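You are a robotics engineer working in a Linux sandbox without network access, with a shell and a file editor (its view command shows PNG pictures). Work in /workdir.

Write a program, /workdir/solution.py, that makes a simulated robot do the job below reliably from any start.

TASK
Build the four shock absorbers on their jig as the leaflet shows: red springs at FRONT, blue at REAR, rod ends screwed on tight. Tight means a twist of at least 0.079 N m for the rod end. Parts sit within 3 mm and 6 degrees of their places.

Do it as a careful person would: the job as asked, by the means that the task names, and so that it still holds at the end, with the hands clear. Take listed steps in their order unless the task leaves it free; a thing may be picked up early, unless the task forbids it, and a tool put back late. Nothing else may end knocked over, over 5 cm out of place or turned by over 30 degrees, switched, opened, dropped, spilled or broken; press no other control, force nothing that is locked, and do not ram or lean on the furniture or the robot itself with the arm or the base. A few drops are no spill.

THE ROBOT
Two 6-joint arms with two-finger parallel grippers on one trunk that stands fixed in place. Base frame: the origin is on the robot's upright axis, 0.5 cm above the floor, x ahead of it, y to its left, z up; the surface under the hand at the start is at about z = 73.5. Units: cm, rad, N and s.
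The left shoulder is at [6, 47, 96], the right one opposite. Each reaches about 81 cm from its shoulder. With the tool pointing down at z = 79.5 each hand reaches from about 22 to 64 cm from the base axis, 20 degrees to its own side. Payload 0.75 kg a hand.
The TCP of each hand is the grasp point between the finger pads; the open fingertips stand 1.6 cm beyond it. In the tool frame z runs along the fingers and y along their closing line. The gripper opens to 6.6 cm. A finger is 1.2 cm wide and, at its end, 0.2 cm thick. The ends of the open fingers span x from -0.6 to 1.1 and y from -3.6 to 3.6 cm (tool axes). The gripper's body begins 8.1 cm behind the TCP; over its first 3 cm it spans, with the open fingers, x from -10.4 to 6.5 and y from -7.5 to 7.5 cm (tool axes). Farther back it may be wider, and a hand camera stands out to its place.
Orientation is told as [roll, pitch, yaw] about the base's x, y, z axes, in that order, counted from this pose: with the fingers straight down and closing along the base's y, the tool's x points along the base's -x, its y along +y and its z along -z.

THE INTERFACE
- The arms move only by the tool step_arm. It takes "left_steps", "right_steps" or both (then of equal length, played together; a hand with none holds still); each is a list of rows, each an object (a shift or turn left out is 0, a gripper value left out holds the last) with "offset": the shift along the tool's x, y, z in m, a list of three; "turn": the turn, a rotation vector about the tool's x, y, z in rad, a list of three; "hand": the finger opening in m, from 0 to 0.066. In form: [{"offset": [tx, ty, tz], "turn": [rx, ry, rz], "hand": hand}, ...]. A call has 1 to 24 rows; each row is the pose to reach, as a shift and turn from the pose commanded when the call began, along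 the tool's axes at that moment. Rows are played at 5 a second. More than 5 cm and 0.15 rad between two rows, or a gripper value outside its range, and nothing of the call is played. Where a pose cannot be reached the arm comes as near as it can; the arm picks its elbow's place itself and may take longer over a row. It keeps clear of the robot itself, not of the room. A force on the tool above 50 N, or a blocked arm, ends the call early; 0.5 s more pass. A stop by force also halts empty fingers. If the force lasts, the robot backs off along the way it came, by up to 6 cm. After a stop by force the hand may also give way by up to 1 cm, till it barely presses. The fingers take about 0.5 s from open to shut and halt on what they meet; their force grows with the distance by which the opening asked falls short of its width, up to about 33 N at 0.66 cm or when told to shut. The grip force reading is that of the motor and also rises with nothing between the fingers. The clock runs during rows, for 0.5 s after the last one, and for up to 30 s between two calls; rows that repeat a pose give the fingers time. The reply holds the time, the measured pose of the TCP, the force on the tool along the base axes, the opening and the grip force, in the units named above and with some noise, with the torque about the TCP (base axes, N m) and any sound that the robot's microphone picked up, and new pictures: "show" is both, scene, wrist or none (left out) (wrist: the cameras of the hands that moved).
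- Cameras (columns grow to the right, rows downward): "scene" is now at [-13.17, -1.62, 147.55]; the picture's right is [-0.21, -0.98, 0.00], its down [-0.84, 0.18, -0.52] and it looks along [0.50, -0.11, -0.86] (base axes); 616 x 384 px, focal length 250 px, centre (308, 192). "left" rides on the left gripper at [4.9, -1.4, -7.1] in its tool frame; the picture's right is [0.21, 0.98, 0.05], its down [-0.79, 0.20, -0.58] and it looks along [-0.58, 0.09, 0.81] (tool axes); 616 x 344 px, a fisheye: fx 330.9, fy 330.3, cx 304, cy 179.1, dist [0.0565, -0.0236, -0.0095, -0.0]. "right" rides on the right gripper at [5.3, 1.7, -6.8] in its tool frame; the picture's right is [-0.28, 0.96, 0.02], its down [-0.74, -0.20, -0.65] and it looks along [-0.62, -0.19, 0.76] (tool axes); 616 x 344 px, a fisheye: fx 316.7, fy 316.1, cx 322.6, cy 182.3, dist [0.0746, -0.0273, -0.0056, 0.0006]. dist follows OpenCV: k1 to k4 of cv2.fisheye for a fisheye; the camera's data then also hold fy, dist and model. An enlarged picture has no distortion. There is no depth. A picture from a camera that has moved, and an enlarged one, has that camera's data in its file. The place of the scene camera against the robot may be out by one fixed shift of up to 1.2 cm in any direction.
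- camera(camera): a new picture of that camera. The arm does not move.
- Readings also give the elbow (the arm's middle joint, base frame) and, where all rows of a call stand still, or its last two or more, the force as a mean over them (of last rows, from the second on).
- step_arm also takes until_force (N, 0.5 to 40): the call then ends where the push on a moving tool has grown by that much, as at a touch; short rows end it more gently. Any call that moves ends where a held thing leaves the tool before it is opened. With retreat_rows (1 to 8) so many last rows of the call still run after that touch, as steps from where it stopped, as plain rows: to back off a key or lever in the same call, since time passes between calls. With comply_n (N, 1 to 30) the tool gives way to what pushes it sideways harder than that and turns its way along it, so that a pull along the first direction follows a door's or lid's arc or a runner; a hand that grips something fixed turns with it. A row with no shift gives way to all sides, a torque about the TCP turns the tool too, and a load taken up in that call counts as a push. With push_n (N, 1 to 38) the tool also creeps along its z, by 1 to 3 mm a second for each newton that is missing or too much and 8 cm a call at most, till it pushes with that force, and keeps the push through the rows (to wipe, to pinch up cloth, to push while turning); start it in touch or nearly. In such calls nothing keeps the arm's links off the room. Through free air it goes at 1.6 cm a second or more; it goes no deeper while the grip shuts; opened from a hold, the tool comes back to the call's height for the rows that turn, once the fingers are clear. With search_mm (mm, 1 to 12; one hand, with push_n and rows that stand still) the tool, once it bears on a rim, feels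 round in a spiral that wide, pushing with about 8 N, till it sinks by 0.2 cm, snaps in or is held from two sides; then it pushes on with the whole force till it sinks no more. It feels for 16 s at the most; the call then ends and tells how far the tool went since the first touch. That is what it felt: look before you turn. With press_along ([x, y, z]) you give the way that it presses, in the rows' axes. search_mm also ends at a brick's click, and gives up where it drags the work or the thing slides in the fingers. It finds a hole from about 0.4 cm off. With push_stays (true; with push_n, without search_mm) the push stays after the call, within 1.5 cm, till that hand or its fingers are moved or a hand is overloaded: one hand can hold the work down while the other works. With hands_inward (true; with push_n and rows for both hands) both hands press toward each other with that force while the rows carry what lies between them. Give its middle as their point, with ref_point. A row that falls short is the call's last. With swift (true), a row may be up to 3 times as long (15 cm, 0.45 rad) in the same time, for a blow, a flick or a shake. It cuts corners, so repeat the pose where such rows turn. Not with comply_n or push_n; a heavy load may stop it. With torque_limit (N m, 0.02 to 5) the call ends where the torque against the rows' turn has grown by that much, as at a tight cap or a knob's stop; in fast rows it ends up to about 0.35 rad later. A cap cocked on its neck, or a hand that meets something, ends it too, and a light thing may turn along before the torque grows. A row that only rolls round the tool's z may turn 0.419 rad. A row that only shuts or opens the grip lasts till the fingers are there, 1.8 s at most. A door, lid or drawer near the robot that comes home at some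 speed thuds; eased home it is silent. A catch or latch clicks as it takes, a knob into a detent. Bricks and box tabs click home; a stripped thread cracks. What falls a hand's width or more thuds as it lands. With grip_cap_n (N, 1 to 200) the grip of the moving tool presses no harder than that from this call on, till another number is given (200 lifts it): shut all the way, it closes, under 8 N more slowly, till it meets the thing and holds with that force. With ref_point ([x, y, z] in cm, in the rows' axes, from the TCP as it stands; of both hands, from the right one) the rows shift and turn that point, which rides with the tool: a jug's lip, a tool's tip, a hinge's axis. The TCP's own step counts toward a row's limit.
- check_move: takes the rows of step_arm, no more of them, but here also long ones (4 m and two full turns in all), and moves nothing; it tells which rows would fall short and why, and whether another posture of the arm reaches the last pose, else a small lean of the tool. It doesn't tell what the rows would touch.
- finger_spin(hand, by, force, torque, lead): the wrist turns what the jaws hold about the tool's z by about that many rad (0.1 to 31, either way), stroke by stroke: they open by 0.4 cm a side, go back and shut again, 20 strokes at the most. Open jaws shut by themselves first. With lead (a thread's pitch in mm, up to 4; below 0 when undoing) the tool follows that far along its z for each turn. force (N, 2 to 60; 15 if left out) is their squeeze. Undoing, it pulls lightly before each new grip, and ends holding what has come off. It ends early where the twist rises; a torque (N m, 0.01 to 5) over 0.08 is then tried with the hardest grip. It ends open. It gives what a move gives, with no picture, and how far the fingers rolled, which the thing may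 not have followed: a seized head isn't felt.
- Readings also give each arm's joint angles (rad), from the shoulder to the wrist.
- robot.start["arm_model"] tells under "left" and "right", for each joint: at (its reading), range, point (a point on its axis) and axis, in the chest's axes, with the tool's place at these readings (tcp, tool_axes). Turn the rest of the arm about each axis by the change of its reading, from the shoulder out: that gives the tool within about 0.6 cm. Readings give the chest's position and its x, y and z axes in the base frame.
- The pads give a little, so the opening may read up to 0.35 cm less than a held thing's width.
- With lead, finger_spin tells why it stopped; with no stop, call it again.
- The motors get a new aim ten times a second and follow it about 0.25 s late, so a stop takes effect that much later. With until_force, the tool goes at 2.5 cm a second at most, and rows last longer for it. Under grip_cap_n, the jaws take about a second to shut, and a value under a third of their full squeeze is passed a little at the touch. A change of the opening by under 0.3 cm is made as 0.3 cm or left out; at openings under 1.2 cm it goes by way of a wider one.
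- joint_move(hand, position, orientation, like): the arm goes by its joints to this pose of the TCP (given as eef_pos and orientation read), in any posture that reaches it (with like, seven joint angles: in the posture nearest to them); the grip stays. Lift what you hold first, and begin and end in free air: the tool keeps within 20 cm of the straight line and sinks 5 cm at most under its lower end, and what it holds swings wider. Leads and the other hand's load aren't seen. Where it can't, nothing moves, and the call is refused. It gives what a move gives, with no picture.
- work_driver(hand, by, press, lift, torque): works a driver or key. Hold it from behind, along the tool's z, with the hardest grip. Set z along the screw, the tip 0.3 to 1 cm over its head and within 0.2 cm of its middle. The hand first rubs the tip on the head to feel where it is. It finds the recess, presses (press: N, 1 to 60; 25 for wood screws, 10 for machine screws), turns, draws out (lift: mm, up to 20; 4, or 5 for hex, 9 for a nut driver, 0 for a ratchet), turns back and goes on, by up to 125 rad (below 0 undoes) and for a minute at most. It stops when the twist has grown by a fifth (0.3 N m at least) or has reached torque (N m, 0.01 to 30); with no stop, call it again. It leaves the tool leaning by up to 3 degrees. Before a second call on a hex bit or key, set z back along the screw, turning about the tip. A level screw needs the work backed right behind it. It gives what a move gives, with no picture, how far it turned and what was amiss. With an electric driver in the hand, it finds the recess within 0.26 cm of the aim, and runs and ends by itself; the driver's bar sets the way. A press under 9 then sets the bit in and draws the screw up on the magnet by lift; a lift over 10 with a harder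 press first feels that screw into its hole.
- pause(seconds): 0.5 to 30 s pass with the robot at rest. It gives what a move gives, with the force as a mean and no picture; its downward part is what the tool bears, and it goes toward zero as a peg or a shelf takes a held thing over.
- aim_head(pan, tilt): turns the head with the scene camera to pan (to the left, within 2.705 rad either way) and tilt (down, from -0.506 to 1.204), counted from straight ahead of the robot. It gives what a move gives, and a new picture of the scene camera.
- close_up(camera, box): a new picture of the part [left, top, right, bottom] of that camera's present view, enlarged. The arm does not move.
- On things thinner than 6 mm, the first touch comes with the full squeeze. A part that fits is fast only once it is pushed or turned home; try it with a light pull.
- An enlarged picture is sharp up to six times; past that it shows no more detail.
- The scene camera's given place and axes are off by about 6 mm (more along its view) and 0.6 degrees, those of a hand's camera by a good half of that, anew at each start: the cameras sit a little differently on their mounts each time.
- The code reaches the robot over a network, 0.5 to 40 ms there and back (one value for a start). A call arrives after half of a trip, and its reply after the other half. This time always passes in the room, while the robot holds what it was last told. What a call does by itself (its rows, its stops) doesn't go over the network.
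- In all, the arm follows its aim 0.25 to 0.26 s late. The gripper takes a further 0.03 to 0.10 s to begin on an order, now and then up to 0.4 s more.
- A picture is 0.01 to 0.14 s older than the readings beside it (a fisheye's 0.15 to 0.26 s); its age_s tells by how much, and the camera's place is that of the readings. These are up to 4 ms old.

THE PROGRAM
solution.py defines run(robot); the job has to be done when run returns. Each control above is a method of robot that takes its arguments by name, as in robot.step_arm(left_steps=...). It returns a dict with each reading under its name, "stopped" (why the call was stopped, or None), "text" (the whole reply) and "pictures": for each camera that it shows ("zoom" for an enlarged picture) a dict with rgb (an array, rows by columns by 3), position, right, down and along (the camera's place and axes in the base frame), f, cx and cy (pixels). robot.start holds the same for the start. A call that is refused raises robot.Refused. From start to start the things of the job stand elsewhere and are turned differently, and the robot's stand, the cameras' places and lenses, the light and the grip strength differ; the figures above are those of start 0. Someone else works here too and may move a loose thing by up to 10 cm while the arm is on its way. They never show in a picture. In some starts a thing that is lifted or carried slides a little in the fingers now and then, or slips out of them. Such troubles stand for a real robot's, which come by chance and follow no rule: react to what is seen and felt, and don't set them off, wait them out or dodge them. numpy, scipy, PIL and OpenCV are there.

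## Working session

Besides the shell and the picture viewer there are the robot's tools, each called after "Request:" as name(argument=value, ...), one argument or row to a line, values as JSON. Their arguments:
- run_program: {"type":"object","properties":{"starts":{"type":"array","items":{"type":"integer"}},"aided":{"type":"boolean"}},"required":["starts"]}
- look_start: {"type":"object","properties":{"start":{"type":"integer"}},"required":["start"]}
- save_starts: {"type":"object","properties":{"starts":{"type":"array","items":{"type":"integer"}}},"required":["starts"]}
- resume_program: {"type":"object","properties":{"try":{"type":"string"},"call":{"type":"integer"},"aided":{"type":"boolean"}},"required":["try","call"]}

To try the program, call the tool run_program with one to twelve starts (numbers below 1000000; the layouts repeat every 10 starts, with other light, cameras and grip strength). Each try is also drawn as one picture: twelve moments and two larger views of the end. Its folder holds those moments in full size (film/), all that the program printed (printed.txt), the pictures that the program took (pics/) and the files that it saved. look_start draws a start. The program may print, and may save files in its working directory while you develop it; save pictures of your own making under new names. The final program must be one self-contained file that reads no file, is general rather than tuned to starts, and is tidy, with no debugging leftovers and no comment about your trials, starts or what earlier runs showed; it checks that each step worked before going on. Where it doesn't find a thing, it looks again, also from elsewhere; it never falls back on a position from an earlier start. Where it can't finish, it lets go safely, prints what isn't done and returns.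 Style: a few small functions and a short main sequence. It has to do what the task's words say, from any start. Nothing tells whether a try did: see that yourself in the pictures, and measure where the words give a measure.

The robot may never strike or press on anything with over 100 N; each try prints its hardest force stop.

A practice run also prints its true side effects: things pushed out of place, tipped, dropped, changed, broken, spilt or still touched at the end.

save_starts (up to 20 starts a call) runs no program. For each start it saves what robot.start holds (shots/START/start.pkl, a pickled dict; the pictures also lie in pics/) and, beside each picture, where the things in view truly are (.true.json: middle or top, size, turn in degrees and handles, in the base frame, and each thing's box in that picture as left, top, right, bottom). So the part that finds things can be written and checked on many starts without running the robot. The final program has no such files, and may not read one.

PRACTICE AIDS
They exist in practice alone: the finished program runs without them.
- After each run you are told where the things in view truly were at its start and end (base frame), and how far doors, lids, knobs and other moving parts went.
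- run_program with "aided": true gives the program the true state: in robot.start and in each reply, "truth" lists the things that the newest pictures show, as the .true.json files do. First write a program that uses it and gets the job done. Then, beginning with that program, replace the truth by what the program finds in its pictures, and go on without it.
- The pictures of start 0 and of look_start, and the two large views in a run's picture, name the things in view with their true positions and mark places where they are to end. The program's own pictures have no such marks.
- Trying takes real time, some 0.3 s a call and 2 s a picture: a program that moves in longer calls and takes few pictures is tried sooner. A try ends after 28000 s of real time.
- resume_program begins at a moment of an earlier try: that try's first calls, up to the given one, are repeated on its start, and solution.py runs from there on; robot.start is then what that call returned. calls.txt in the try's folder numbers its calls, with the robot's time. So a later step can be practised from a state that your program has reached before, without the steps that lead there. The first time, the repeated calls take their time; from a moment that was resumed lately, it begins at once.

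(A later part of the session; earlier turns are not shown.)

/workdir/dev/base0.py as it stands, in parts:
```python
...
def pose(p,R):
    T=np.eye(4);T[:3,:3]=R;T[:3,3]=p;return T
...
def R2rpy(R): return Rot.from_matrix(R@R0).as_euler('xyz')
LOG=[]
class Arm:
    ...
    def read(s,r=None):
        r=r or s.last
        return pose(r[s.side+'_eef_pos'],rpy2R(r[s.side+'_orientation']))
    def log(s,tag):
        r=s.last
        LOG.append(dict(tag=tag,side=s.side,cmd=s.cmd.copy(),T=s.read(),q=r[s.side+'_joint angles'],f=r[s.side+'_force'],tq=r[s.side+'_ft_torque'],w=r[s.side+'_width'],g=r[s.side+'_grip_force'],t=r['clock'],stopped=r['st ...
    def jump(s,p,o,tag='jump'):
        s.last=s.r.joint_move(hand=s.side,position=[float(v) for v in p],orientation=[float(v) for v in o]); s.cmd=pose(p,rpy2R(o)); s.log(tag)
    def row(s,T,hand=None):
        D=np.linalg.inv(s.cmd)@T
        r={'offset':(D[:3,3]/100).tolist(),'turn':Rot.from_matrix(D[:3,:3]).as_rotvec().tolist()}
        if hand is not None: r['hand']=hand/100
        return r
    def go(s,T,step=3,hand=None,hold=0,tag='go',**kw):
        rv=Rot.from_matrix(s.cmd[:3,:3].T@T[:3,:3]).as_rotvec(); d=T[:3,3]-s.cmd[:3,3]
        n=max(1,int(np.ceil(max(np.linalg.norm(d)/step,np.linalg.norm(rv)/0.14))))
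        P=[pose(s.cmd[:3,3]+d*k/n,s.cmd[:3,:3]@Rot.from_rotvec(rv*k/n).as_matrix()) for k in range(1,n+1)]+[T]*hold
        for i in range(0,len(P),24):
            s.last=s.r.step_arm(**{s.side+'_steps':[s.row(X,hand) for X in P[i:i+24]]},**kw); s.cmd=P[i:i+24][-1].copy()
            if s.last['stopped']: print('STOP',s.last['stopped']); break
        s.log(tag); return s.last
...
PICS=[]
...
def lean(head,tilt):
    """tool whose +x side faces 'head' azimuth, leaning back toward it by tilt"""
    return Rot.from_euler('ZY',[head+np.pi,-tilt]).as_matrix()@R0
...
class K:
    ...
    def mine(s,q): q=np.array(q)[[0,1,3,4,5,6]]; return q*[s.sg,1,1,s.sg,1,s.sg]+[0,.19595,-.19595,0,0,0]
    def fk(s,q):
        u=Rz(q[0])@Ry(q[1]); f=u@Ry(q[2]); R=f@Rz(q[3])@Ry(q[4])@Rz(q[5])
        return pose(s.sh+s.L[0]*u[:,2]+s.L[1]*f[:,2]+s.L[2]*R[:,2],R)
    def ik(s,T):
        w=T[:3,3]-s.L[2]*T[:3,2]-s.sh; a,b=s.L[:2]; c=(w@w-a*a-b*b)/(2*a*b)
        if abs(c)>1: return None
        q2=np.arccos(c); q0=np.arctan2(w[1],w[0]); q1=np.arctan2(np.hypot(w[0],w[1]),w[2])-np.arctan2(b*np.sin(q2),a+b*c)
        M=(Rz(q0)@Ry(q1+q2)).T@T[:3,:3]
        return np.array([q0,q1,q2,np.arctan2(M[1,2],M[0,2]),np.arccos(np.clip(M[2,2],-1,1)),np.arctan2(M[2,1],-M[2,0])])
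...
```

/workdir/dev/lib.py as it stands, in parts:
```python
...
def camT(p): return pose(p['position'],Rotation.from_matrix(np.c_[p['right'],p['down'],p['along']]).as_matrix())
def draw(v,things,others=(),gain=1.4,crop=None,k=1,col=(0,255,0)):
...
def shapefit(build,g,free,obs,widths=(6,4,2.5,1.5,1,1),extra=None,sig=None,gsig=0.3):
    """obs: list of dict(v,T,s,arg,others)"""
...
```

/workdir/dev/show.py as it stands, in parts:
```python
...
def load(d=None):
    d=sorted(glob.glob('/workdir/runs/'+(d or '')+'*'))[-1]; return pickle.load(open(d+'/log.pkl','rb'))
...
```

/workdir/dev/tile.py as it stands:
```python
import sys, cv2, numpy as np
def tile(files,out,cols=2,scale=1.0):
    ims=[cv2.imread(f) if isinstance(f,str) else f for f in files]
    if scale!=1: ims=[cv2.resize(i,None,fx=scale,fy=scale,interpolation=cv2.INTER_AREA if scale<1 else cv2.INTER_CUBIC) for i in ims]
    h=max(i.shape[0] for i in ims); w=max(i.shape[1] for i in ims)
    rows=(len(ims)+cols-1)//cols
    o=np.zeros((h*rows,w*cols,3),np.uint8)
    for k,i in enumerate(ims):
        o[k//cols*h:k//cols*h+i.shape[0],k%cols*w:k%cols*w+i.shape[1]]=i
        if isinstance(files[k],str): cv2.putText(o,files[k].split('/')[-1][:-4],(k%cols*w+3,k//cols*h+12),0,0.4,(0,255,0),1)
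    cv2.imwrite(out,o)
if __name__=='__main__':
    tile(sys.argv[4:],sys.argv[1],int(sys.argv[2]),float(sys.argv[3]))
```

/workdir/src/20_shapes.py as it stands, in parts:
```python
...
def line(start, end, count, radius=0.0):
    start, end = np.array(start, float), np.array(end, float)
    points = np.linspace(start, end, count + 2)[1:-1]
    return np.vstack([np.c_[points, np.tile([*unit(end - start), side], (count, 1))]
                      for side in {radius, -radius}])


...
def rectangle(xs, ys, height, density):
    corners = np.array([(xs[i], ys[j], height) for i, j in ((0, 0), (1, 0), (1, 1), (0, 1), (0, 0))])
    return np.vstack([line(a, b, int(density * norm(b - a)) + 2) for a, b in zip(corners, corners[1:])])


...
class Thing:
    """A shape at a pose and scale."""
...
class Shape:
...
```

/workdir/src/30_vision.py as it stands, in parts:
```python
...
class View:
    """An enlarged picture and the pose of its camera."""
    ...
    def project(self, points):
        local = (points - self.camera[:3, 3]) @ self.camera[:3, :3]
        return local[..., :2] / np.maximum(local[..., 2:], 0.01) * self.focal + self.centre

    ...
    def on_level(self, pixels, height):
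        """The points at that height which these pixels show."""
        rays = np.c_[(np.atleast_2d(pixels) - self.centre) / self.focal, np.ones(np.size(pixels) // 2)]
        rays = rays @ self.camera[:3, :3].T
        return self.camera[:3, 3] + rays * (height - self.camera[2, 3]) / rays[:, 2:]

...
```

View /workdir/dev/a.png

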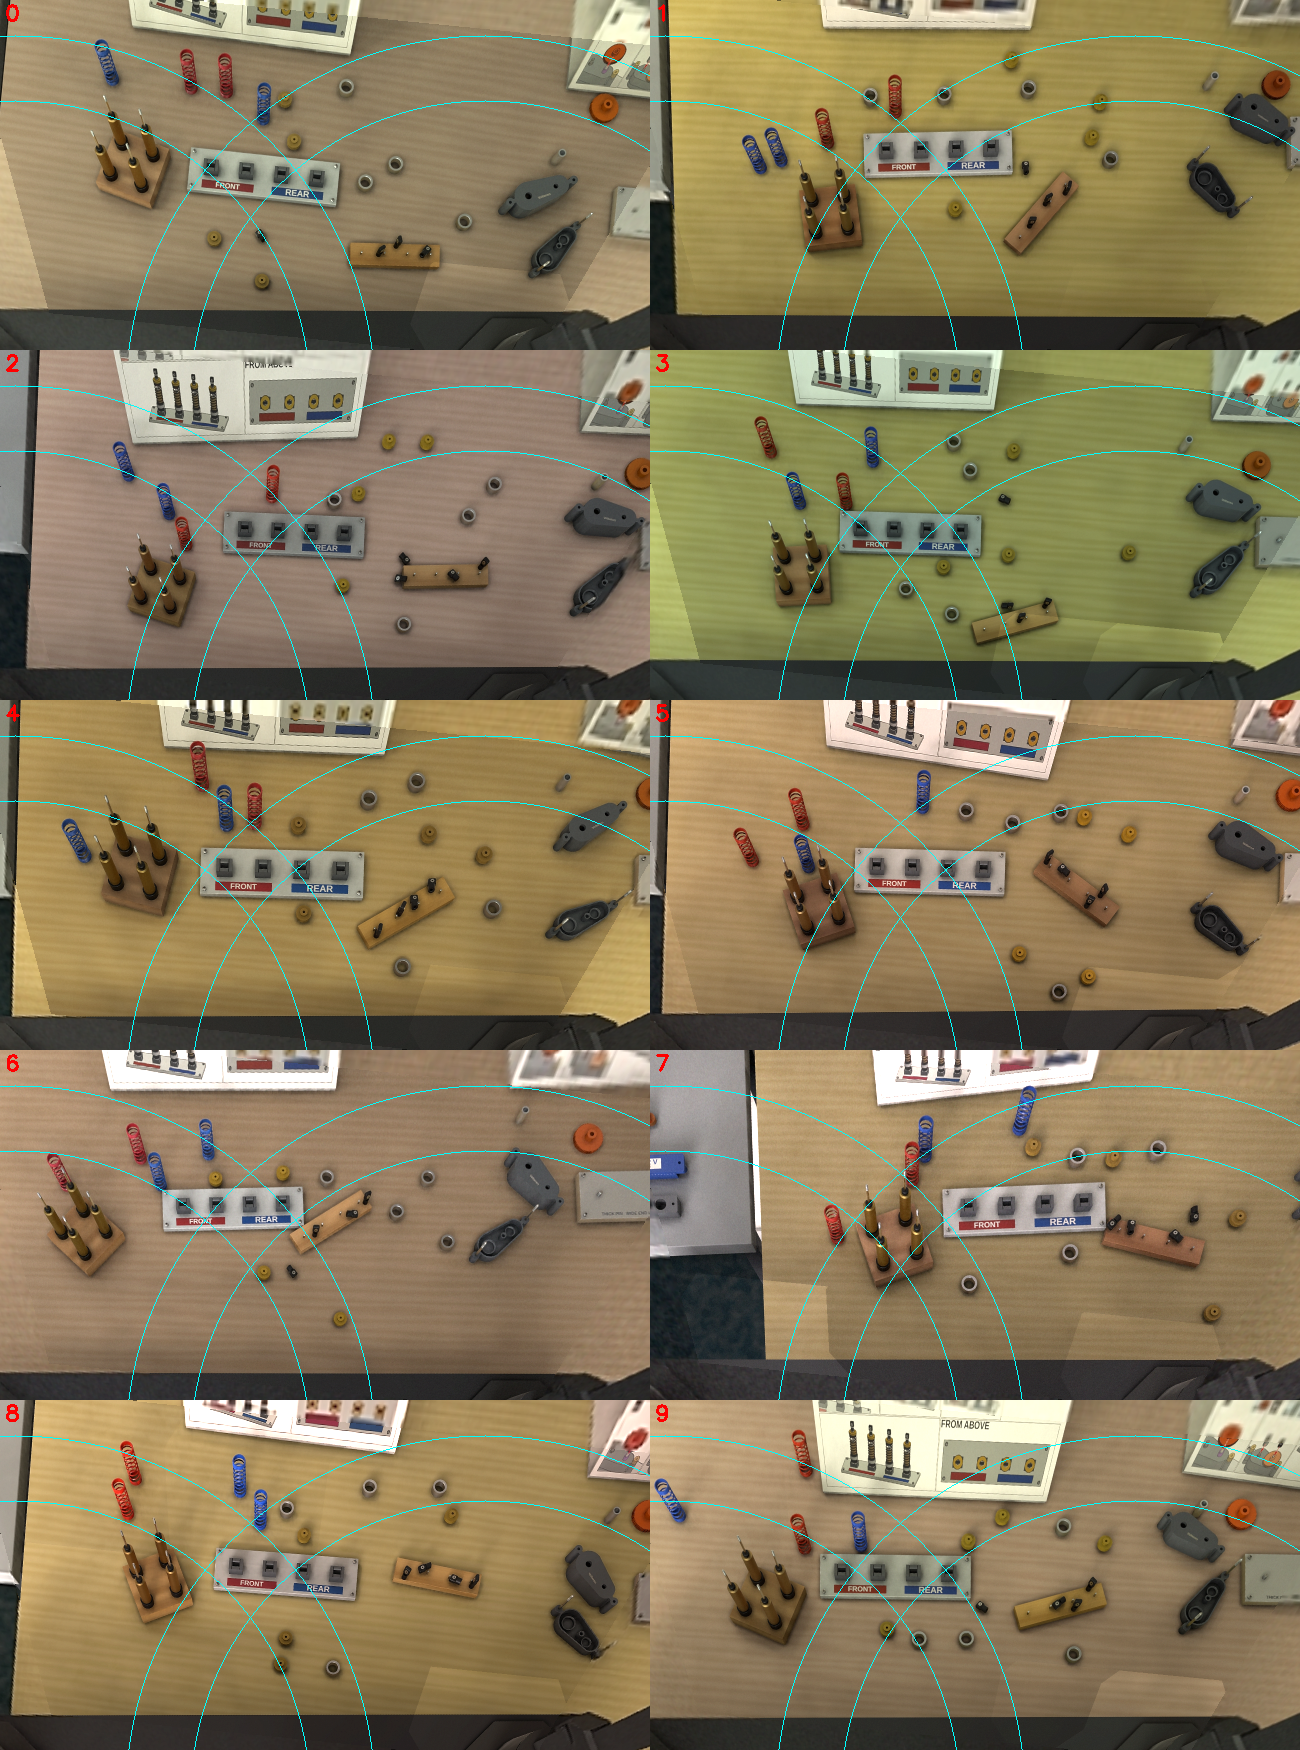

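```bash
cd /workdir && cat dev/base0.py - > solution.py <<'E'
def rows(A,Q,tag):
    P=[A.K.fk(q) for q in Q]; A.last=A.r.step_arm(**{A.side+'_steps':[A.row(X) for X in P]}); A.cmd=P[-1].copy(); A.log(tag)
def main(robot):
    L,R=Arm(robot,'left'),Arm(robot,'right'); R.K=K(robot.start,'right')
    L.jump([22,62,105],[0,0,.5])
    P=np.array([48.5,-7.5,75.5]); T=pose(P+[0,0,6],lean(np.radians(225),.6)); R.jump(T[:3,3]+[0,0,5],R2rpy(T[:3,:3])); R.go(T,hold=3)
    q=R.K.ik(R.cmd)
    def pic(tag):
        r=robot.close_up(camera='right',box=[230,70,430,270]); z=r['pictures']['zoom']; z['tag']=tag; z['nlog']=len(LOG); z['T']=R.read(); PICS.append(z)
    for j,st,wig in ((0,.0005,0),(0,.0005,1),(1,.0007,1),(2,.001,1),(4,.001,1)):
        e=np.eye(6)[j]; w={0:.003,1:.022,2:.008,4:.004}[j]
        rows(R,[q-e*3*w]*3+[q+e*w*k/2 for k in range(-5,1)]+[q]*2,'pre'); pic(f'{j}{wig}')
        for k in range(26):
            q=q+e*(st if k<12 else -w*1.3 if k==12 else -st*(2 if j==1 else 1))
            rows(R,[q+wig*.03*np.eye(6)[5],q,q],f'{j}{wig}'); pic(f'{j}{wig}')
        for k in range(2): R.last=robot.pause(seconds=3); R.log('p'); pic(f'{j}{wig}')
    print({k:v for k,v in R.last.items() if k not in('pictures','text','truth') and 'left' not in k})
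    for p in PICS: p['rgb']=p['rgb'][:,:,1].copy() if p is not PICS[0] else p['rgb']
E
```

```text
(no output)
```

Request:
run_program(
  starts=[0],
  aided=true,
)

```text
start 0: the program ran to its end; ended at 212 s after 293 calls; force stops 0; side effects: none; picture: runs/009_start0/film.png
truly, at the start (base frame, cm): damper middle [47.3, 25.5, 79.4], turned 67.0 degrees; preload collar middle [50.8, -29.9, 73.9], turned -118.0 degrees; red coil spring middle [66.0, 10.4, 76.3], turned -104.0 degrees; yellow spring cup middle [36.0, 5.9, 74.1], turned 35.0 degrees; damper middle [53.2, 23.4, 79.4], turned 37.0 degrees; preload collar middle [47.2, -23.9, 73.9], turned -77.0 degrees; red coil spring middle [65.3, 3.4, 76.3], turned -83.0 degrees; yellow spring cup middle [63.4, -8.1, 74.1], turned 149.0 degrees; damper middle [45.1, 19.6, 79.4], turned -139.0 degrees; preload collar middle [65.8, -20.1, 73.9], turned 155.0 degrees; blue coil spring middle [67.6, 25.9, 76.3], turned -9.0 degrees; yellow spring cup middle [27.6, -3.5, 74.1], turned 3.0 degrees; damper middle [51.0, 17.5, 79.4], turned -157.0 degrees; preload collar middle [39.6, -43.6, 73.9], turned -175.0 degrees; blue coil spring middle [60.1, -3.8, 76.3], turned -87.0 degrees; yellow spring cup middle [55.1, -9.8, 74.1], turned -50.0 degrees
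truly, at the end (base frame, cm): damper middle [47.3, 25.5, 79.4], turned 67.0 degrees; preload collar middle [50.8, -29.9, 73.9], turned -118.0 degrees; red coil spring middle [66.0, 10.4, 76.3], turned -104.0 degrees; yellow spring cup middle [36.0, 5.9, 74.1], turned 35.0 degrees; damper middle [53.2, 23.4, 79.4], turned 37.0 degrees; preload collar middle [47.2, -23.9, 73.9], turned -77.0 degrees; red coil spring middle [65.3, 3.4, 76.3], turned -83.0 degrees; yellow spring cup middle [63.4, -8.1, 74.1], turned 149.0 degrees; damper middle [45.1, 19.6, 79.4], turned -139.0 degrees; preload collar middle [65.8, -20.1, 73.9], turned 155.0 degrees; blue coil spring middle [67.6, 25.9, 76.3], turned -9.0 degrees; yellow spring cup middle [27.6, -3.5, 74.1], turned 3.0 degrees; damper middle [51.0, 17.5, 79.4], turned -157.0 degrees; preload collar middle [39.6, -43.6, 73.9], turned -175.0 degrees; blue coil spring middle [60.1, -3.8, 76.3], turned -87.0 degrees; yellow spring cup middle [55.1, -9.8, 74.1], turned -50.0 degrees
{'stopped': None, 'clock': 211.6, 'right_eef_pos': [48.96, -7.86, 81.32], 'right_orientation': [0.004, -0.6, 0.769], 'right_force': [3.7, 2.4, -4.8], 'right_mean force': [4.12, 2.85, -4.87], 'right_ft_torque': [-0.07, 0.22, -0.03], 'right_width': 6.59, 'right_grip_force': 0.1, 'right_joint angles': [0.73, 0.658, 0.0, 1.567, 0.082, 0.319, -0.112], 'right_elbow': [23.18, -31.6, 116.09], 'chest position': [0.0, -0.02, 96.0], 'chest axes': [[1.0, 0.0, 0.0], [0.0, 1.0, 0.0], [0.0, 0.0, 1.0]], 'head pan, tilt': [-0.213, 1.028]}
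real time 175
```

```bash
cd /workdir/dev && cat > t.py <<'E'
from lib import *
import base0
LOG,PICS=pickle.load(open('../runs/009_start0/log.pkl','rb'))
K=base0.K(pickle.load(open('../shots/0/start.pkl','rb')),'right')
np.set_printoptions(precision=1,suppress=True,linewidth=250)
for tag in ('00','01','11','21','41'):
    P=[p for p in PICS if p['tag']==tag]; j=int(tag[0]); g=lambda p:p['rgb'] if p['rgb'].ndim==2 else p['rgb'][:,:,1].copy()
    pts=cv2.goodFeaturesToTrack(g(P[0]),80,.05,10); p0=dict(P[0]); p0['rgb']=np.dstack([g(P[0])]*3); v=View(p0,camT(p0)); W=v.on_level(pts[:,0],74.5)
    q0=K.ik(P[0]['T']); X=inv(P[0]['T'])@v.camera; v.camera=K.fk(q0+1e-3*np.eye(6)[j])@X; J=v.project(W)-pts[:,0]
    cur=pts; out=[]
    for p in P:
        cur,st,_=cv2.calcOpticalFlowPyrLK(g(P[0]),g(p),pts,cur.copy(),flags=cv2.OPTFLOW_USE_INITIAL_FLOW); d=(cur-pts)[:,0]; l=LOG[p['nlog']-1]
        out.append(((K.ik(l['cmd'])-q0)[j]*1e3,(K.ik(l['T'])-q0)[j]*1e3,(K.mine(l['q'])-q0)[j]*1e3,np.median((d*J).sum(1)/(J*J).sum(1))))
    print(tag,'px/mrad',np.median(norm(J,axis=1)).round(1)); print(np.array(out).T[[0,2,3]])
E
python t.py
```

```text
00 px/mrad 1.5
[[ 1.4  1.9  2.4  2.9  3.4  3.9  4.4  4.9  5.4  5.9  6.4  6.9  7.4  3.5  3.   2.5  2.   1.5  1.   0.5  0.  -0.5 -1.  -1.5 -2.  -2.5 -3.  -3.  -3. ]
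 [-0.6 -0.6  1.4  1.4  1.4  3.4  3.4  3.4  3.4  3.4  3.4  5.4  5.4  5.4  5.4  5.4  5.4  5.4  5.4  3.4  1.4  1.4 -0.6 -0.6 -0.6 -0.6 -0.6 -0.6 -0.6]
 [ 0.  -0.1 -0.1  0.8  0.8  1.6  1.6  1.6  1.8  5.5  5.5  6.3  6.3  6.9  6.9  8.7  6.9  6.7  6.7  4.1  4.   3.9  2.3  2.4 -3.  -3.  -3.  -3.  -3. ]]
01 px/mrad 1.5
[[ 1.1  1.6  2.1  2.6  3.1  3.6  4.1  4.6  5.1  5.6  6.1  6.6  7.1  3.2  2.7  2.2  1.7  1.2  0.7  0.2 -0.3 -0.8 -1.3 -1.8 -2.3 -2.8 -3.3 -3.3 -3.3]
 [ 0.5  0.5  0.5  2.5  2.5  3.5  3.5  3.5  3.5  5.5  5.5  5.5  5.5  5.5  5.5  2.5  2.5  2.5  0.5  0.5  0.5  0.5  0.5  0.5  0.5  0.5 -1.5 -1.5 -1.5]
 [ 0.   0.9  5.7  0.7  1.8  4.1  7.   6.3  5.3  4.5 10.8  9.2 11.1  5.8  4.5  6.3  2.3  2.4  1.8 -2.1 -3.9 -0.3 -1.9  0.4 -3.2 -0.6 -0.9 -0.8 -0.8]]
11 px/mrad 1.6
[[ -1.4  -0.7   0.    0.7   1.4   2.1   2.8   3.5   4.2   4.9   5.6   6.3   7.  -21.6 -23.  -24.4 -25.8 -27.2 -28.6 -30.  -31.4 -32.8 -34.2 -35.6 -37.  -38.4 -39.8 -39.8 -39.8]
 [ -0.2   2.8   6.8   6.8   7.8   7.8   7.8  11.8  11.8  13.8  13.8  13.8  13.8  13.8  13.8  13.8  13.8  13.8  13.8  13.8  13.8  13.8  13.8  13.8   9.8   9.8   9.8   9.8   9.8]
 [  0.    3.8   7.    8.7   9.9  10.1  10.6  14.4  17.2  19.8  18.3  18.9  19.2  17.9  17.5  19.1  18.5  18.1  19.1  18.   16.9  18.9  18.7  18.4  14.4  14.4  15.1  15.6  15.2]]
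21 px/mrad 1.3
[[ -0.4   0.6   1.6   2.6   3.6   4.6   5.6   6.6   7.6   8.6   9.6  10.6  11.6   1.2   0.2  -0.8  -1.8  -2.8  -3.8  -4.8  -5.8  -6.8  -7.8  -8.8  -9.8 -10.8 -11.8 -11.8 -11.8]
 [ -0.3  -0.3   0.7   2.7   2.7   6.7   6.7   6.7   6.7   7.7   9.7  11.7  11.7   9.7   9.7   9.7   9.7   9.7   9.7   7.7   7.7   4.7   4.7   4.7   4.7   0.7  -0.3  -0.3  -0.3]
 [  0.    3.3   2.3   2.9   3.5   7.6   8.2   9.3   9.4  11.   12.7  15.5  18.2  15.3  12.1  14.9  10.9   9.6   9.2   7.5   7.9   4.   -2.4  -2.5  -2.9  -2.1  -4.8  -4.9  -5. ]]
41 px/mrad 1.0
[[ 5.6  6.6  7.6  8.6  9.6 10.6 11.6 12.6 13.6 14.6 15.6 16.6 17.6 12.4 11.4 10.4  9.4  8.4  7.4  6.4  5.4  4.4  3.4  2.4  1.4  0.4 -0.6 -0.6 -0.6]
 [ 3.2  8.2  8.2  8.2  8.2  8.2 13.2 13.2 15.2 15.2 17.2 19.2 20.2 19.2 13.2 13.2 12.2 13.2 12.2 12.2 12.2  8.2  3.2  3.2  3.2  3.2  6.2  6.2  6.2]
 [ 0.   4.3  5.3  5.6  5.4  5.  10.1 10.3 12.1 12.4 14.5 16.  16.9 13.9  8.6  4.2  4.   5.5  2.9  2.9  2.4 -3.  -7.  -8.1 -8.  -7.8 -6.2 -6.5 -6.6]]
```

```bash
cd /workdir/dev && cat > t.py <<'E'
from lib import *
import base0
LOG,PICS=pickle.load(open('../runs/009_start0/log.pkl','rb'))
K=base0.K(pickle.load(open('../shots/0/start.pkl','rb')),'right')
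np.set_printoptions(precision=1,suppress=True,linewidth=250)
for tag in ('00','01','21'):
    P=[p for p in PICS if p['tag']==tag]; j=int(tag[0]); g=lambda p:p['rgb'] if p['rgb'].ndim==2 else p['rgb'][:,:,1].copy()
    pts=cv2.goodFeaturesToTrack(g(P[0]),80,.05,10); p0=dict(P[0]); p0['rgb']=np.dstack([g(P[0])]*3); v=View(p0,camT(p0)); W=v.on_level(pts[:,0],74.5)
    cur=pts; l0=LOG[P[0]['nlog']-1]; print(tag)
    for p in P[:27]:
        cur,st,_=cv2.calcOpticalFlowPyrLK(g(P[0]),g(p),pts,cur.copy(),flags=cv2.OPTFLOW_USE_INITIAL_FLOW); l=LOG[p['nlog']-1]
        print('cmd',(l['cmd']-l0['cmd'])[:3,3]*10,'q',np.round((K.mine(l['q'])-K.mine(l0['q']))*1e3/1.534).astype(int),'T',(l['T']-l0['T'])[:3,3]*10,'seen',np.median(W-v.on_level(cur[:,0],74.5),0)[:2]*10)
E
python t.py
```

```text
00
cmd [0. 0. 0.] q [0 0 0 0 0 0] T [0. 0. 0.] seen [0. 0.]
cmd [-0.2  0.2  0. ] q [0 0 2 0 0 0] T [-0.3 -0.5 -0.7] seen [-14.8 -10.7]
cmd [-0.4  0.4  0. ] q [1 0 2 0 0 0] T [-0.3 -0.5 -0.7] seen [-14.7 -10.6]
cmd [-0.6  0.6  0. ] q [ 1  0  2 -1 -1  2] T [-0.6  0.  -0.6] seen [-9.3 -5.4]
cmd [-0.8  0.8  0. ] q [ 1  0  2 -1 -1  2] T [-0.6  0.  -0.6] seen [-9.6 -5.5]
cmd [-1.   1.1  0. ] q [ 3  0  2 -3 -1  5] T [-1.3  0.6 -0.7] seen [-10.1  -4.8]
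cmd [-1.2  1.3  0. ] q [ 3  0  2 -3 -1  5] T [-1.3  0.6 -0.7] seen [-9.8 -4.8]
cmd [-1.4  1.5  0. ] q [ 3  0  2 -3 -1  5] T [-1.4  0.6 -0.7] seen [-10.1  -4.9]
cmd [-1.6  1.7  0. ] q [ 3  0  3 -2 -2  1] T [-2.2  0.5 -1.1] seen [-25.3 -15.6]
cmd [-1.8  1.9  0. ] q [ 3  0  3 -1 -2 -1] T [-2.2  0.6 -1.1] seen [-26.8 -10.4]
cmd [-2.   2.1  0. ] q [ 3  0  3 -1 -2 -1] T [-2.2  0.6 -1.1] seen [-26.9 -10.5]
cmd [-2.2  2.3  0. ] q [ 4  0  3 -1 -2 -1] T [-2.5  0.9 -1.1] seen [-27.2  -9.4]
cmd [-2.4  2.5  0. ] q [ 4  0  3 -1 -2 -1] T [-2.5  0.9 -1.1] seen [-27.3  -9.4]
cmd [-0.8  0.9  0. ] q [ 4  0  3  0  0 -3] T [-2.7  0.9 -1.7] seen [-42.8 -20.5]
cmd [-0.6  0.7  0. ] q [ 4  0  3  0  0 -3] T [-2.7  0.9 -1.7] seen [-42.8 -20.5]
cmd [-0.4  0.5  0. ] q [ 4  0  3  3  0 -8] T [-2.9  1.2 -1.6] seen [-43.9 -18.5]
cmd [-0.2  0.3  0. ] q [ 4  0  3  3 -2 -5] T [-2.5  1.1 -1.2] seen [-26.6  -9.4]
cmd [-0.  0.  0.] q [ 4  0  3  3 -2 -5] T [-2.5  1.1 -1.2] seen [-26.6  -9.6]
cmd [ 0.2 -0.2  0. ] q [ 4  0  3  3 -2 -5] T [-2.5  1.1 -1.2] seen [-26.7  -9.7]
cmd [ 0.4 -0.4  0. ] q [ 3  0  3  5 -2 -5] T [-2.1  0.4 -1.3] seen [-26.  -12.3]
cmd [ 0.6 -0.6  0. ] q [ 1  0  3  5 -2 -6] T [-2.   0.3 -1.3] seen [-25.7 -12.6]
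cmd [ 0.7 -0.8  0. ] q [ 1  0  3  5 -2 -6] T [-2.   0.3 -1.3] seen [-26.4 -12.9]
cmd [ 0.9 -1.   0. ] q [ 0  0  3  7 -2 -8] T [-1.1 -0.4 -1.6] seen [-25.8 -15.1]
cmd [ 1.1 -1.2  0. ] q [ 0  0  3  7 -2 -8] T [-1.1 -0.4 -1.6] seen [-25.6 -15.1]
cmd [ 1.3 -1.4  0. ] q [ 0  0  3 -3 -2  3] T [-0.3 -1.4 -1.2] seen [-21.7 -20.5]
cmd [ 1.5 -1.7  0. ] q [ 0  0  3 -3 -2  3] T [-0.3 -1.4 -1.2] seen [-21.7 -20.5]
cmd [ 1.7 -1.9  0. ] q [ 0  0  3 -3 -2  3] T [-0.3 -1.4 -1.2] seen [-21.6 -20. ]
01
cmd [0. 0. 0.] q [0 0 0 0 0 0] T [0. 0. 0.] seen [0. 0.]
cmd [-0.2  0.2  0. ] q [ 0  0  0  8  1 -5] T [-0.5  0.4  0. ] seen [-11.   -5.3]
cmd [-0.4  0.4  0. ] q [ 0  0  0  8  2 -9] T [-0.9  0.1 -0.3] seen [-27.7  -9.3]
cmd [-0.6  0.6  0. ] q [ 1  0  0  1  2 -1] T [-1.  -0.3 -0.3] seen [-25.8 -15.9]
cmd [-0.8  0.9  0. ] q [ 1  0  0  3  3 -3] T [-1.5  0.1 -0.3] seen [-32.1 -18. ]
cmd [-1.   1.1  0. ] q [ 2  0  0 -1  2  1] T [-2.1  0.9 -0.2] seen [-27.9 -12.5]
cmd [-1.2  1.3  0. ] q [ 2  0  0  3  5 -4] T [-2.5  0.9 -0.4] seen [-42.7 -17.7]
cmd [-1.4  1.5  0. ] q [ 2  0  0  5  3 -5] T [-2.5  1.1 -0.3] seen [-37.7 -15.4]
cmd [-1.6  1.7  0. ] q [ 2  0  0 -2  5  1] T [-2.7  0.6 -0.9] seen [-57.  -29.7]
cmd [-1.8  1.9  0. ] q [ 3  0  0 -2  2  5] T [-2.2  1.3 -0.4] seen [-21.8  -7.9]
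cmd [-2.   2.1  0. ] q [  3   0   0  14   3 -14] T [-3.4  2.1 -0.5] seen [-40.6 -11.1]
cmd [-2.2  2.3  0. ] q [  3   0   0   9   3 -12] T [-3.5  2.2 -0.5] seen [-36.8 -12.5]
cmd [-2.4  2.6  0. ] q [  3   0   0   9   5 -12] T [-3.7  2.1 -0.6] seen [-45.5 -15.1]
cmd [-0.8  0.9  0. ] q [ 3  0  0 -2  2  2] T [-2.6  1.9 -0.3] seen [-29.6 -11. ]
cmd [-0.6  0.7  0. ] q [ 3  0  0 -1  3  5] T [-2.6  1.8 -0.4] seen [-33.5 -15.1]
cmd [-0.4  0.5  0. ] q [  1   0   0  10   5 -10] T [-2.6  0.6 -0.6] seen [-50.1 -22.8]
cmd [-0.2  0.3  0. ] q [1 0 0 3 5 0] T [-2.   0.  -0.8] seen [-50.1 -28.7]
cmd [-0.  0.  0.] q [ 1  0  0  3  5 -3] T [-1.6 -0.1 -0.6] seen [-39.7 -22.4]
cmd [ 0.2 -0.2  0. ] q [ 0  0  0  8  5 -8] T [-1.2 -0.5 -0.8] seen [-43.8 -25.4]
cmd [ 0.4 -0.4  0. ] q [0 0 0 3 5 1] T [-0.9 -0.9 -0.9] seen [-43.  -30.6]
cmd [ 0.5 -0.6  0. ] q [ 0  0  0 -5  5  7] T [-0.5 -1.3 -0.8] seen [-39.9 -31.5]
cmd [ 0.7 -0.8  0. ] q [ 0  0  0  1  0 -3] T [ 0.  -0.4  0.1] seen [-3.6 -2.6]
cmd [ 0.9 -1.   0. ] q [0 1 0 1 2 1] T [-0.2 -0.7 -0.8] seen [-29.9 -22.2]
cmd [ 1.1 -1.2  0. ] q [ 0  1  0  3  5 -5] T [-1.4 -1.3 -1.1] seen [-63.8 -40.7]
cmd [ 1.3 -1.5  0. ] q [0 1 0 0 1 3] T [-0.2 -0.8 -0.5] seen [-22.2 -19.4]
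cmd [ 1.5 -1.7  0. ] q [ 0  1  0  3  3 -4] T [-0.7 -1.  -0.8] seen [-43.1 -28.5]
cmd [ 1.7 -1.9  0. ] q [-1  1  0  8  3 -8] T [-0.3 -1.1 -0.7] seen [-36.8 -25. ]
21
cmd [0. 0. 0.] q [0 0 0 0 0 0] T [0. 0. 0.] seen [0. 0.]
cmd [-0.2 -0.2 -0.4] q [ 0  0  0 -6  3 13] T [-0.1 -0.8 -0.3] seen [-14.4 -18.8]
cmd [-0.5 -0.4 -0.7] q [ 0  0  1 -7  1  8] T [-0.2 -1.  -0.6] seen [-11.3 -14.4]
cmd [-0.7 -0.7 -1.1] q [ 0  0  2 -3  0  7] T [-0.4 -0.7 -0.7] seen [-15.5 -15.8]
cmd [-1.  -0.9 -1.5] q [ 0  0  2 -2  0  7] T [-0.5 -0.8 -0.8] seen [-19.  -18.7]
cmd [-1.2 -1.1 -1.8] q [ 0  0  5 -1 -1  5] T [-1.4 -1.6 -2. ] seen [-47.7 -41.3]
cmd [-1.5 -1.3 -2.2] q [ 0  0  5 -5 -1  9] T [-1.3 -1.9 -2.2] seen [-49.7 -44.8]
cmd [-1.7 -1.6 -2.5] q [0 0 5 0 0 6] T [-1.7 -1.7 -2.3] seen [-56.2 -46.1]
cmd [-2.  -1.8 -2.9] q [ 0  0  5 -1  0  7] T [-1.7 -1.8 -2.3] seen [-55.4 -46.7]
cmd [-2.2 -2.  -3.3] q [ 0  0  5 -6  0 13] T [-1.8 -2.4 -3. ] seen [-63.  -56.2]
cmd [-2.5 -2.2 -3.6] q [ 0  0  7 -9  0 10] T [-2.2 -2.7 -3.4] seen [-72.5 -51.9]
cmd [-2.7 -2.5 -4. ] q [ 0  0  8 -7  0 10] T [-2.7 -3.2 -4. ] seen [-92.3 -61.9]
cmd [-3.  -2.7 -4.3] q [ 0  0  8 -1  3  5] T [-3.5 -3.2 -4.6] seen [-115.4  -76.3]
cmd [-0.4 -0.4 -0.6] q [ 0  0  7 -3  0  4] T [-2.7 -2.8 -3.7] seen [-73.  -43.3]
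cmd [-0.1 -0.1 -0.2] q [ 0  0  7 -3  0  1] T [-2.5 -2.6 -3.5] seen [-80.9 -57.9]
cmd [0.1 0.1 0.1] q [ 0  0  7 -2  1  7] T [-2.9 -2.8 -3.8] seen [-91.5 -68.2]
cmd [0.3 0.3 0.5] q [ 0 -2  7 -1  1  5] T [-2.7 -2.4 -2.3] seen [-68.  -53.9]
cmd [0.6 0.5 0.9] q [ 0 -2  7  3  1 -2] T [-2.8 -2.1 -2.2] seen [-63.1 -46.2]
cmd [0.8 0.8 1.2] q [ 0 -2  7 -6  0  7] T [-2.2 -2.7 -2.2] seen [-57.4 -45.4]
cmd [1.1 1.  1.6] q [ 0 -2  5  3  1 -1] T [-2.3 -1.6 -1.5] seen [-46.4 -35.1]
cmd [1.3 1.2 2. ] q [ 0 -2  5 -3  1  8] T [-1.9 -2.1 -1.5] seen [-44.6 -39.2]
cmd [1.6 1.4 2.3] q [ 0 -2  3 -5  3  7] T [-1.1 -1.3 -0.5] seen [-18.7 -18.7]
cmd [1.8 1.6 2.7] q [ 0 -2  3  9 -3 -7] T [-0.7  0.5  0.6] seen [20.3 11.9]
cmd [2.1 1.9 3.1] q [ 0 -2  3 -1 -3  5] T [-0.2 -0.4  0.5] seen [22.  11.8]
cmd [2.3 2.1 3.4] q [ 0 -2  3 -2 -3  4] T [-0.1 -0.6  0.4] seen [23.3 13.3]
cmd [2.6 2.3 3.8] q [ 0 -2  1  6  0 -5] T [-0.5  0.2  1.2] seen [16.9 10.8]
cmd [2.8 2.5 4.2] q [ 0 -2  0 -1  0  7] T [0.6 0.3 1.9] seen [37.6 21.7]
```

```bash
cd /workdir/dev && cat > t.py <<'E'
from lib import *
res=pickle.load(open('cal3.pkl','rb'))
def gm(p): return np.clip(255*(p['rgb'][:,:,::-1]/255.)**.7,0,255).astype(np.uint8)
s=3
LOG,PICS=pickle.load(open(f'../runs/008_start{s}/log.pkl','rb'))
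P=[p for p in PICS if p['tag']=='cal']
for i,(p,o) in enumerate(zip(P,res[s][2])):
    if o[4]>.6 and norm(o[3][:3,3])<26: print(i,p['cam'],round(p['f']),o[3][:3,3].round(1),round(o[4],2))
print(len(P))
J=np.argsort([norm(o[3][:3,3])+100*(o[4]<.6) for o in res[s][2]])
tile([gm(P[i]) for i in J[:3:2]]+[gm(PICS[0])],'a.png',2)
E
python t.py; tail -32 ../runs/008_start3/solution.py 2>/dev/null; ls ../runs/008_start3
```

```text
54
def goq(A,q,tag='q',hold=2,slow=1,hand=None):
    q0=A.K.ik(A.cmd); ts=np.linspace(0,1,30); Ts=[A.K.fk(q0+(q-q0)*t) for t in ts]
    n=max(max(np.linalg.norm(a[:3,3]-b[:3,3])/4.5,Rot.from_matrix(a[:3,:3].T@b[:3,:3]).magnitude()/0.14) for a,b in zip(Ts,Ts[1:]))*29
    n=max(int(np.ceil(n*1.6*slow)),3); P=[A.K.fk(q0+(q-q0)*(1-np.cos(np.pi*k/n))/2) for k in range(1,n+1)]; P+=[P[-1]]*hold
    for i in range(0,len(P),24):
        A.last=A.r.step_arm(**{A.side+'_steps':[A.row(X,hand) for X in P[i:i+24]]}); A.cmd=P[i:i+24][-1].copy()
        if A.last['stopped'] or 'reach' in A.last['text']: print('STOP',A.last['stopped'],A.last['text'][:200])
    A.log(tag)
def main(robot):
    L,R=Arm(robot,'left'),Arm(robot,'right'); L.K=K(robot.start,'left'); R.K=K(robot.start,'right')
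    L.jump([22,62,105],[0,0,0.5]); R.jump([22,-62,105],[0,0,-0.5])
    d=[t for t in robot.start['truth'] if t['name']=='damper'][0]['centre'][0]
    J=np.array({47:[49,-2.5,74],35:[47.5,-2,74.6],46:[50,-6.5,75]}[round(d)])
    r=robot.aim_head(pan=-0.1,tilt=0.8); p=r['pictures']['scene']
    zoom(robot,'scene',p,J,6); zoom(robot,'scene',p,J,2.5)
    rng=np.random.default_rng(int(d))
    for A in (R,L):
        q00=A.K.ik(A.cmd); n=0
        while n<22:
            P=J+[rng.uniform(-25,8),rng.uniform(-32,32),rng.uniform(17,24)]
            az=np.arctan2(*(P-J)[1::-1])+rng.normal()*0.3; el=np.arctan2(P[2]-J[2]+5,np.hypot(*(P-J)[:2])+5)
            T=pose(P,lean(az,np.pi/2-0.66-el)@Rot.from_rotvec(rng.normal(size=3)*0.15).as_matrix()); q=A.K.ik(T)
            if q is None or q[2]<0.5 or q[2]>2.3 or not 0.4<q[4]<2.1 or abs(q[5])>2.8: continue
            q0=A.K.ik(A.cmd)
            if min(A.K.fk(q0+(q-q0)*t)[2,3] for t in np.linspace(0,1,12))<J[2]+16: continue
            n+=1; dq=np.array([.015,.06,.03,.04,.025,.025])*np.r_[rng.choice([-1,1]),-1,rng.choice([-1,1],4)]
            goq(A,q,'long'); goq(A,q+dq*1.5,'fwd',slow=3)
            if n%4==0: wz(robot,A,J,330,'cal')
            goq(A,q,'back',slow=3); wz(robot,A,J,330,'cal')
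        goq(A,q00,'long')
        for w in (6.6,4.5,2.5,1.3,0):
            goq(A,q00,'w',hand=w,hold=4); wz(robot,A,A.read()[:3,3]+A.read()[:3,2],300,'own')
calls.txt
film
film.png
log.pkl
pics
printed.txt
solution.py
```

View /workdir/dev/a.png

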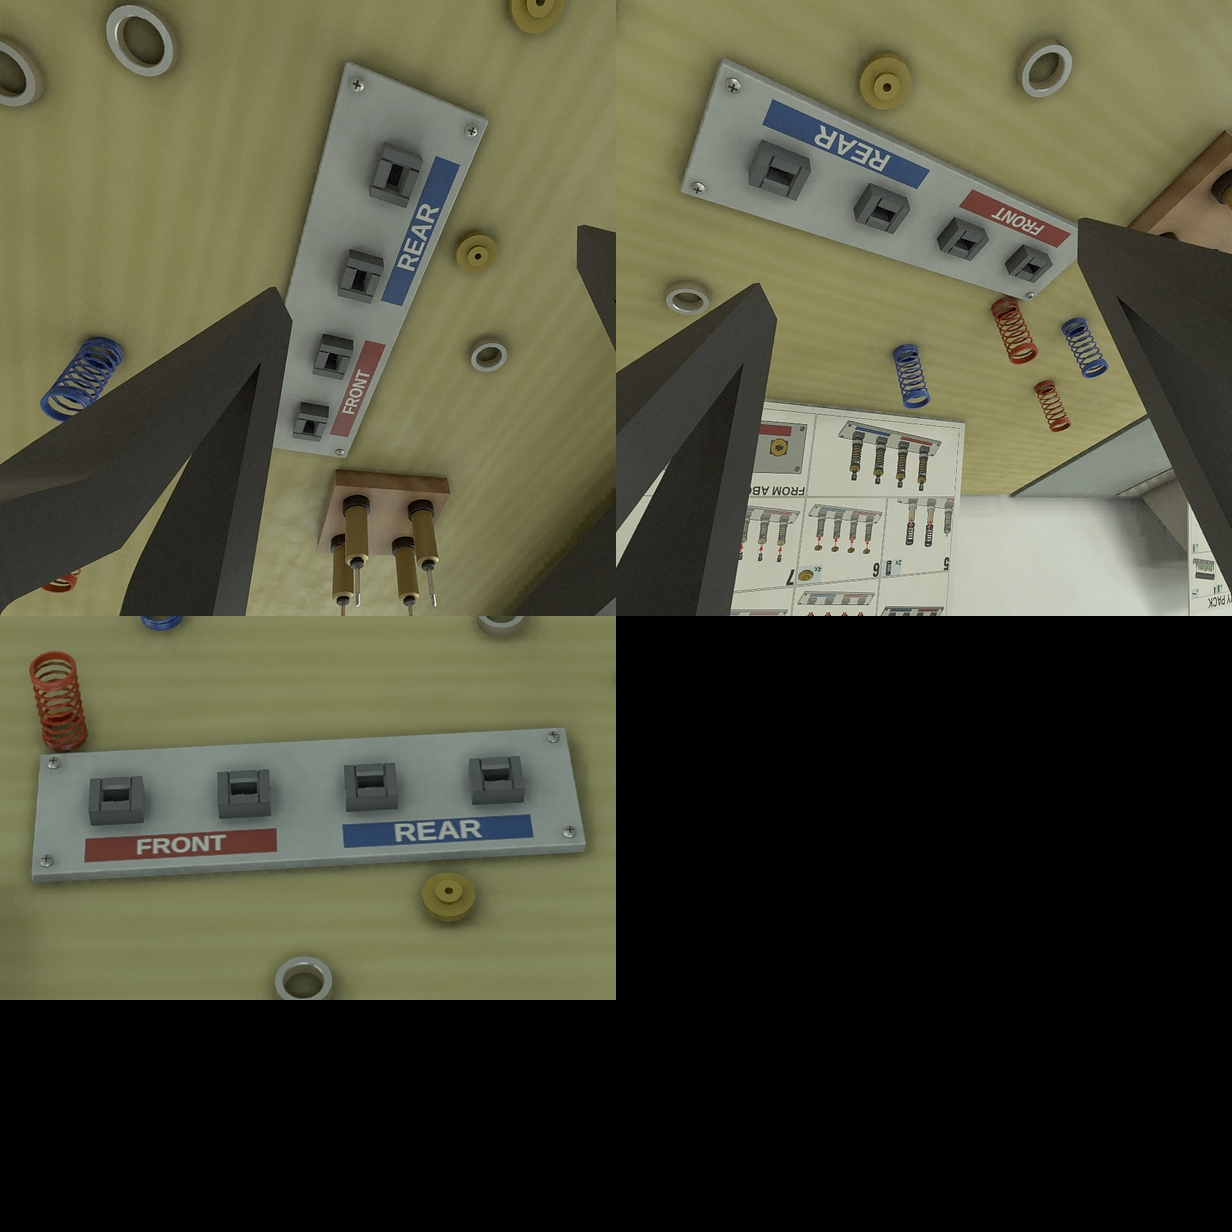

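```bash
cd /workdir/dev && cat > sf3.py <<'E'
from lib import *
res=pickle.load(open('cal3.pkl','rb'))
def jig(g,_):
    x0,x1,Y,l0,l1,m0,m1, cx,pitch,a,b,h,sx,sy,tx,th=g
    E=[rectangle((x0,x1),(-Y,Y),0,2),rectangle((l0,l1),(m0,m1),0,3),rectangle((l0,l1),(-m1,-m0),0,3)]; So=[]
    E=[np.vstack([line(p,q,n) for p,q,n in zip(c,c[1:],(12,40,12,40))]) for c in [np.array([(xs[i],ys[j],0) for i,j in ((0,0),(1,0),(1,1),(0,1),(0,0))]) for xs,ys in (((x0,x1),(-Y,Y)),((l0,l1),(m0,m1)),((l0,l1),(-m1,-m0)))]]
    def rect(xs,ys,z):
        c=np.array([(xs[i],ys[j],z) for i,j in ((0,0),(1,0),(1,1),(0,1),(0,0))]); return np.vstack([line(p,q,6) for p,q in zip(c,c[1:])])
    for k in (-1.5,-.5,.5,1.5):
        y=k*pitch; E+=[rect((cx-a,cx+a),(y-b,y+b),h),rect((cx-a,cx+a),(y-b,y+b),0),rect((cx-sx,cx+sx),(y-sy,y+sy),h),line((cx-tx,y-sy,th),(cx-tx,y+sy,th),6),line((cx+tx,y-sy,th),(cx+tx,y+sy,th),6)]
        E+=[line((cx+i*a,y+j*b,0),(cx+i*a,y+j*b,h),4) for i in (1,-1) for j in (1,-1)]
    def inside(p):
        y=abs(abs(abs(p[...,1])-pitch)-pitch/2); x=abs(p[...,0]-cx); return (x<a-.01)&(y<b-.01)&(p[...,2]<h-.01)&~((x<sx+.01)&(y<sy+.01))
    return Shape('jig',E,[inside])
k=1/1.05
ims=[]
for s in (3,4,0):
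    LOG,PICS=pickle.load(open(f'../runs/008_start{s}/log.pkl','rb'))
    P=[p for p in PICS if p['tag']=='cal']
    obs=[dict(v=View(p,o[3]),T=pose(),s=res[s][1]) for p,o in list(zip(P,res[s][2]))[::2] if o[4]>.7]+[dict(v=View(PICS[0],camT(PICS[0])),T=res[s][0],s=res[s][1])]
    g=[-4.636*k,3.655*k,14.813*k,-4*k,-2.412*k,1.789*k,12.1*k,0,6.5,1.05,1.35,1.3,.6,.7,.35,1.0] if s==3 else g
    g=shapefit(jig,g,[0,1,2,4,5]+list(range(7,16)),obs,widths=(4,3,3,2,2,1.5,1,1),sig=[5,5,5,.3,.3,.3]); print(s,res[s][1],g,np.mean([o['q'] for o in obs]))
    if s==3:
        o=obs[-1]; ims.append(draw(o['v'],[Thing(jig(g,0),o['T'],o['s'])],k=4)[400:1100,100:1300])
tile(ims,'a.png',1)
E
time python sf3.py
```

```text
3 0.9962243364473814 [-4.461  3.53  14.162 -3.81  -2.29   1.706 11.524  0.071  6.614  1.011  1.364  1.227  0.605  0.68   0.345  0.907] 0.691185193320596
4 1.154736512021569 [-4.475  3.518 14.175 -3.81  -2.304  1.712 11.524  0.082  6.62   0.997  1.366  1.216  0.589  0.669  0.307  0.828] 0.7143903305749472
0 1.0486617316916254 [-4.445  3.516 14.198 -3.81  -2.311  1.719 11.524  0.092  6.616  0.941  1.363  1.191  0.577  0.661  0.178  0.69 ] 0.6875843818117957
real	0m17.832s
user	0m20.467s
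sys	0m0.367s
```

View /workdir/dev/a.png

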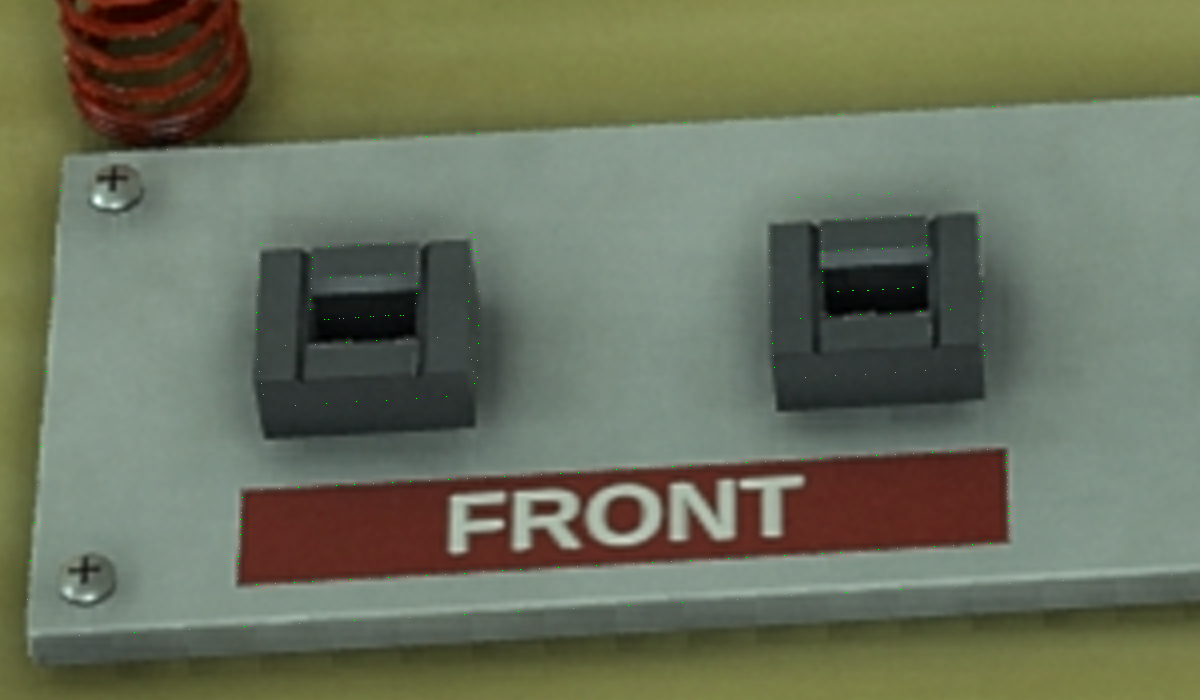

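```bash
cd /workdir/dev && sed -i 's/12.1\*k,0,6.5,1.05,1.35,1.3,.6,.7,.35,1.0\]/12.1*k,-.47,6.6,1.05,1.36,1.25,.55,.82,.38,1.1]/; s/rect((cx-sx,cx+sx),(y-sy,y+sy),h),line((cx-tx,y-sy,th),(cx-tx,y+sy,th),6),line((cx+tx,y-sy,th),(cx+tx,y+sy,th),6)/*[line((cx+i*u,y-.7,w),(cx+i*u,y+.7,w),6) for i in (1,-1) for u,w in ((sx,h),(tx,th))],*[line((cx-a,y+i*sy,h),(cx+a,y+i*sy,h),6) for i in (1,-1)]/' sf3.py && python sf3.py
```

```text
3 0.9962243364473814 [-4.46   3.526 14.16  -3.81  -2.29   1.705 11.524 -0.416  6.615  1.085  1.365  1.228  0.504  0.852  0.401  1.079] 0.8055537909850756
4 1.154736512021569 [-4.475  3.533 14.176 -3.81  -2.302  1.711 11.524 -0.417  6.619  1.08   1.364  1.231  0.523  0.851  0.4    1.072] 0.8541703524671364
0 1.0486617316916254 [-4.446  3.511 14.191 -3.81  -2.312  1.718 11.524 -0.429  6.617  1.068  1.367  1.189  0.398  0.843  0.388  1.09 ] 0.8222221874960974
```

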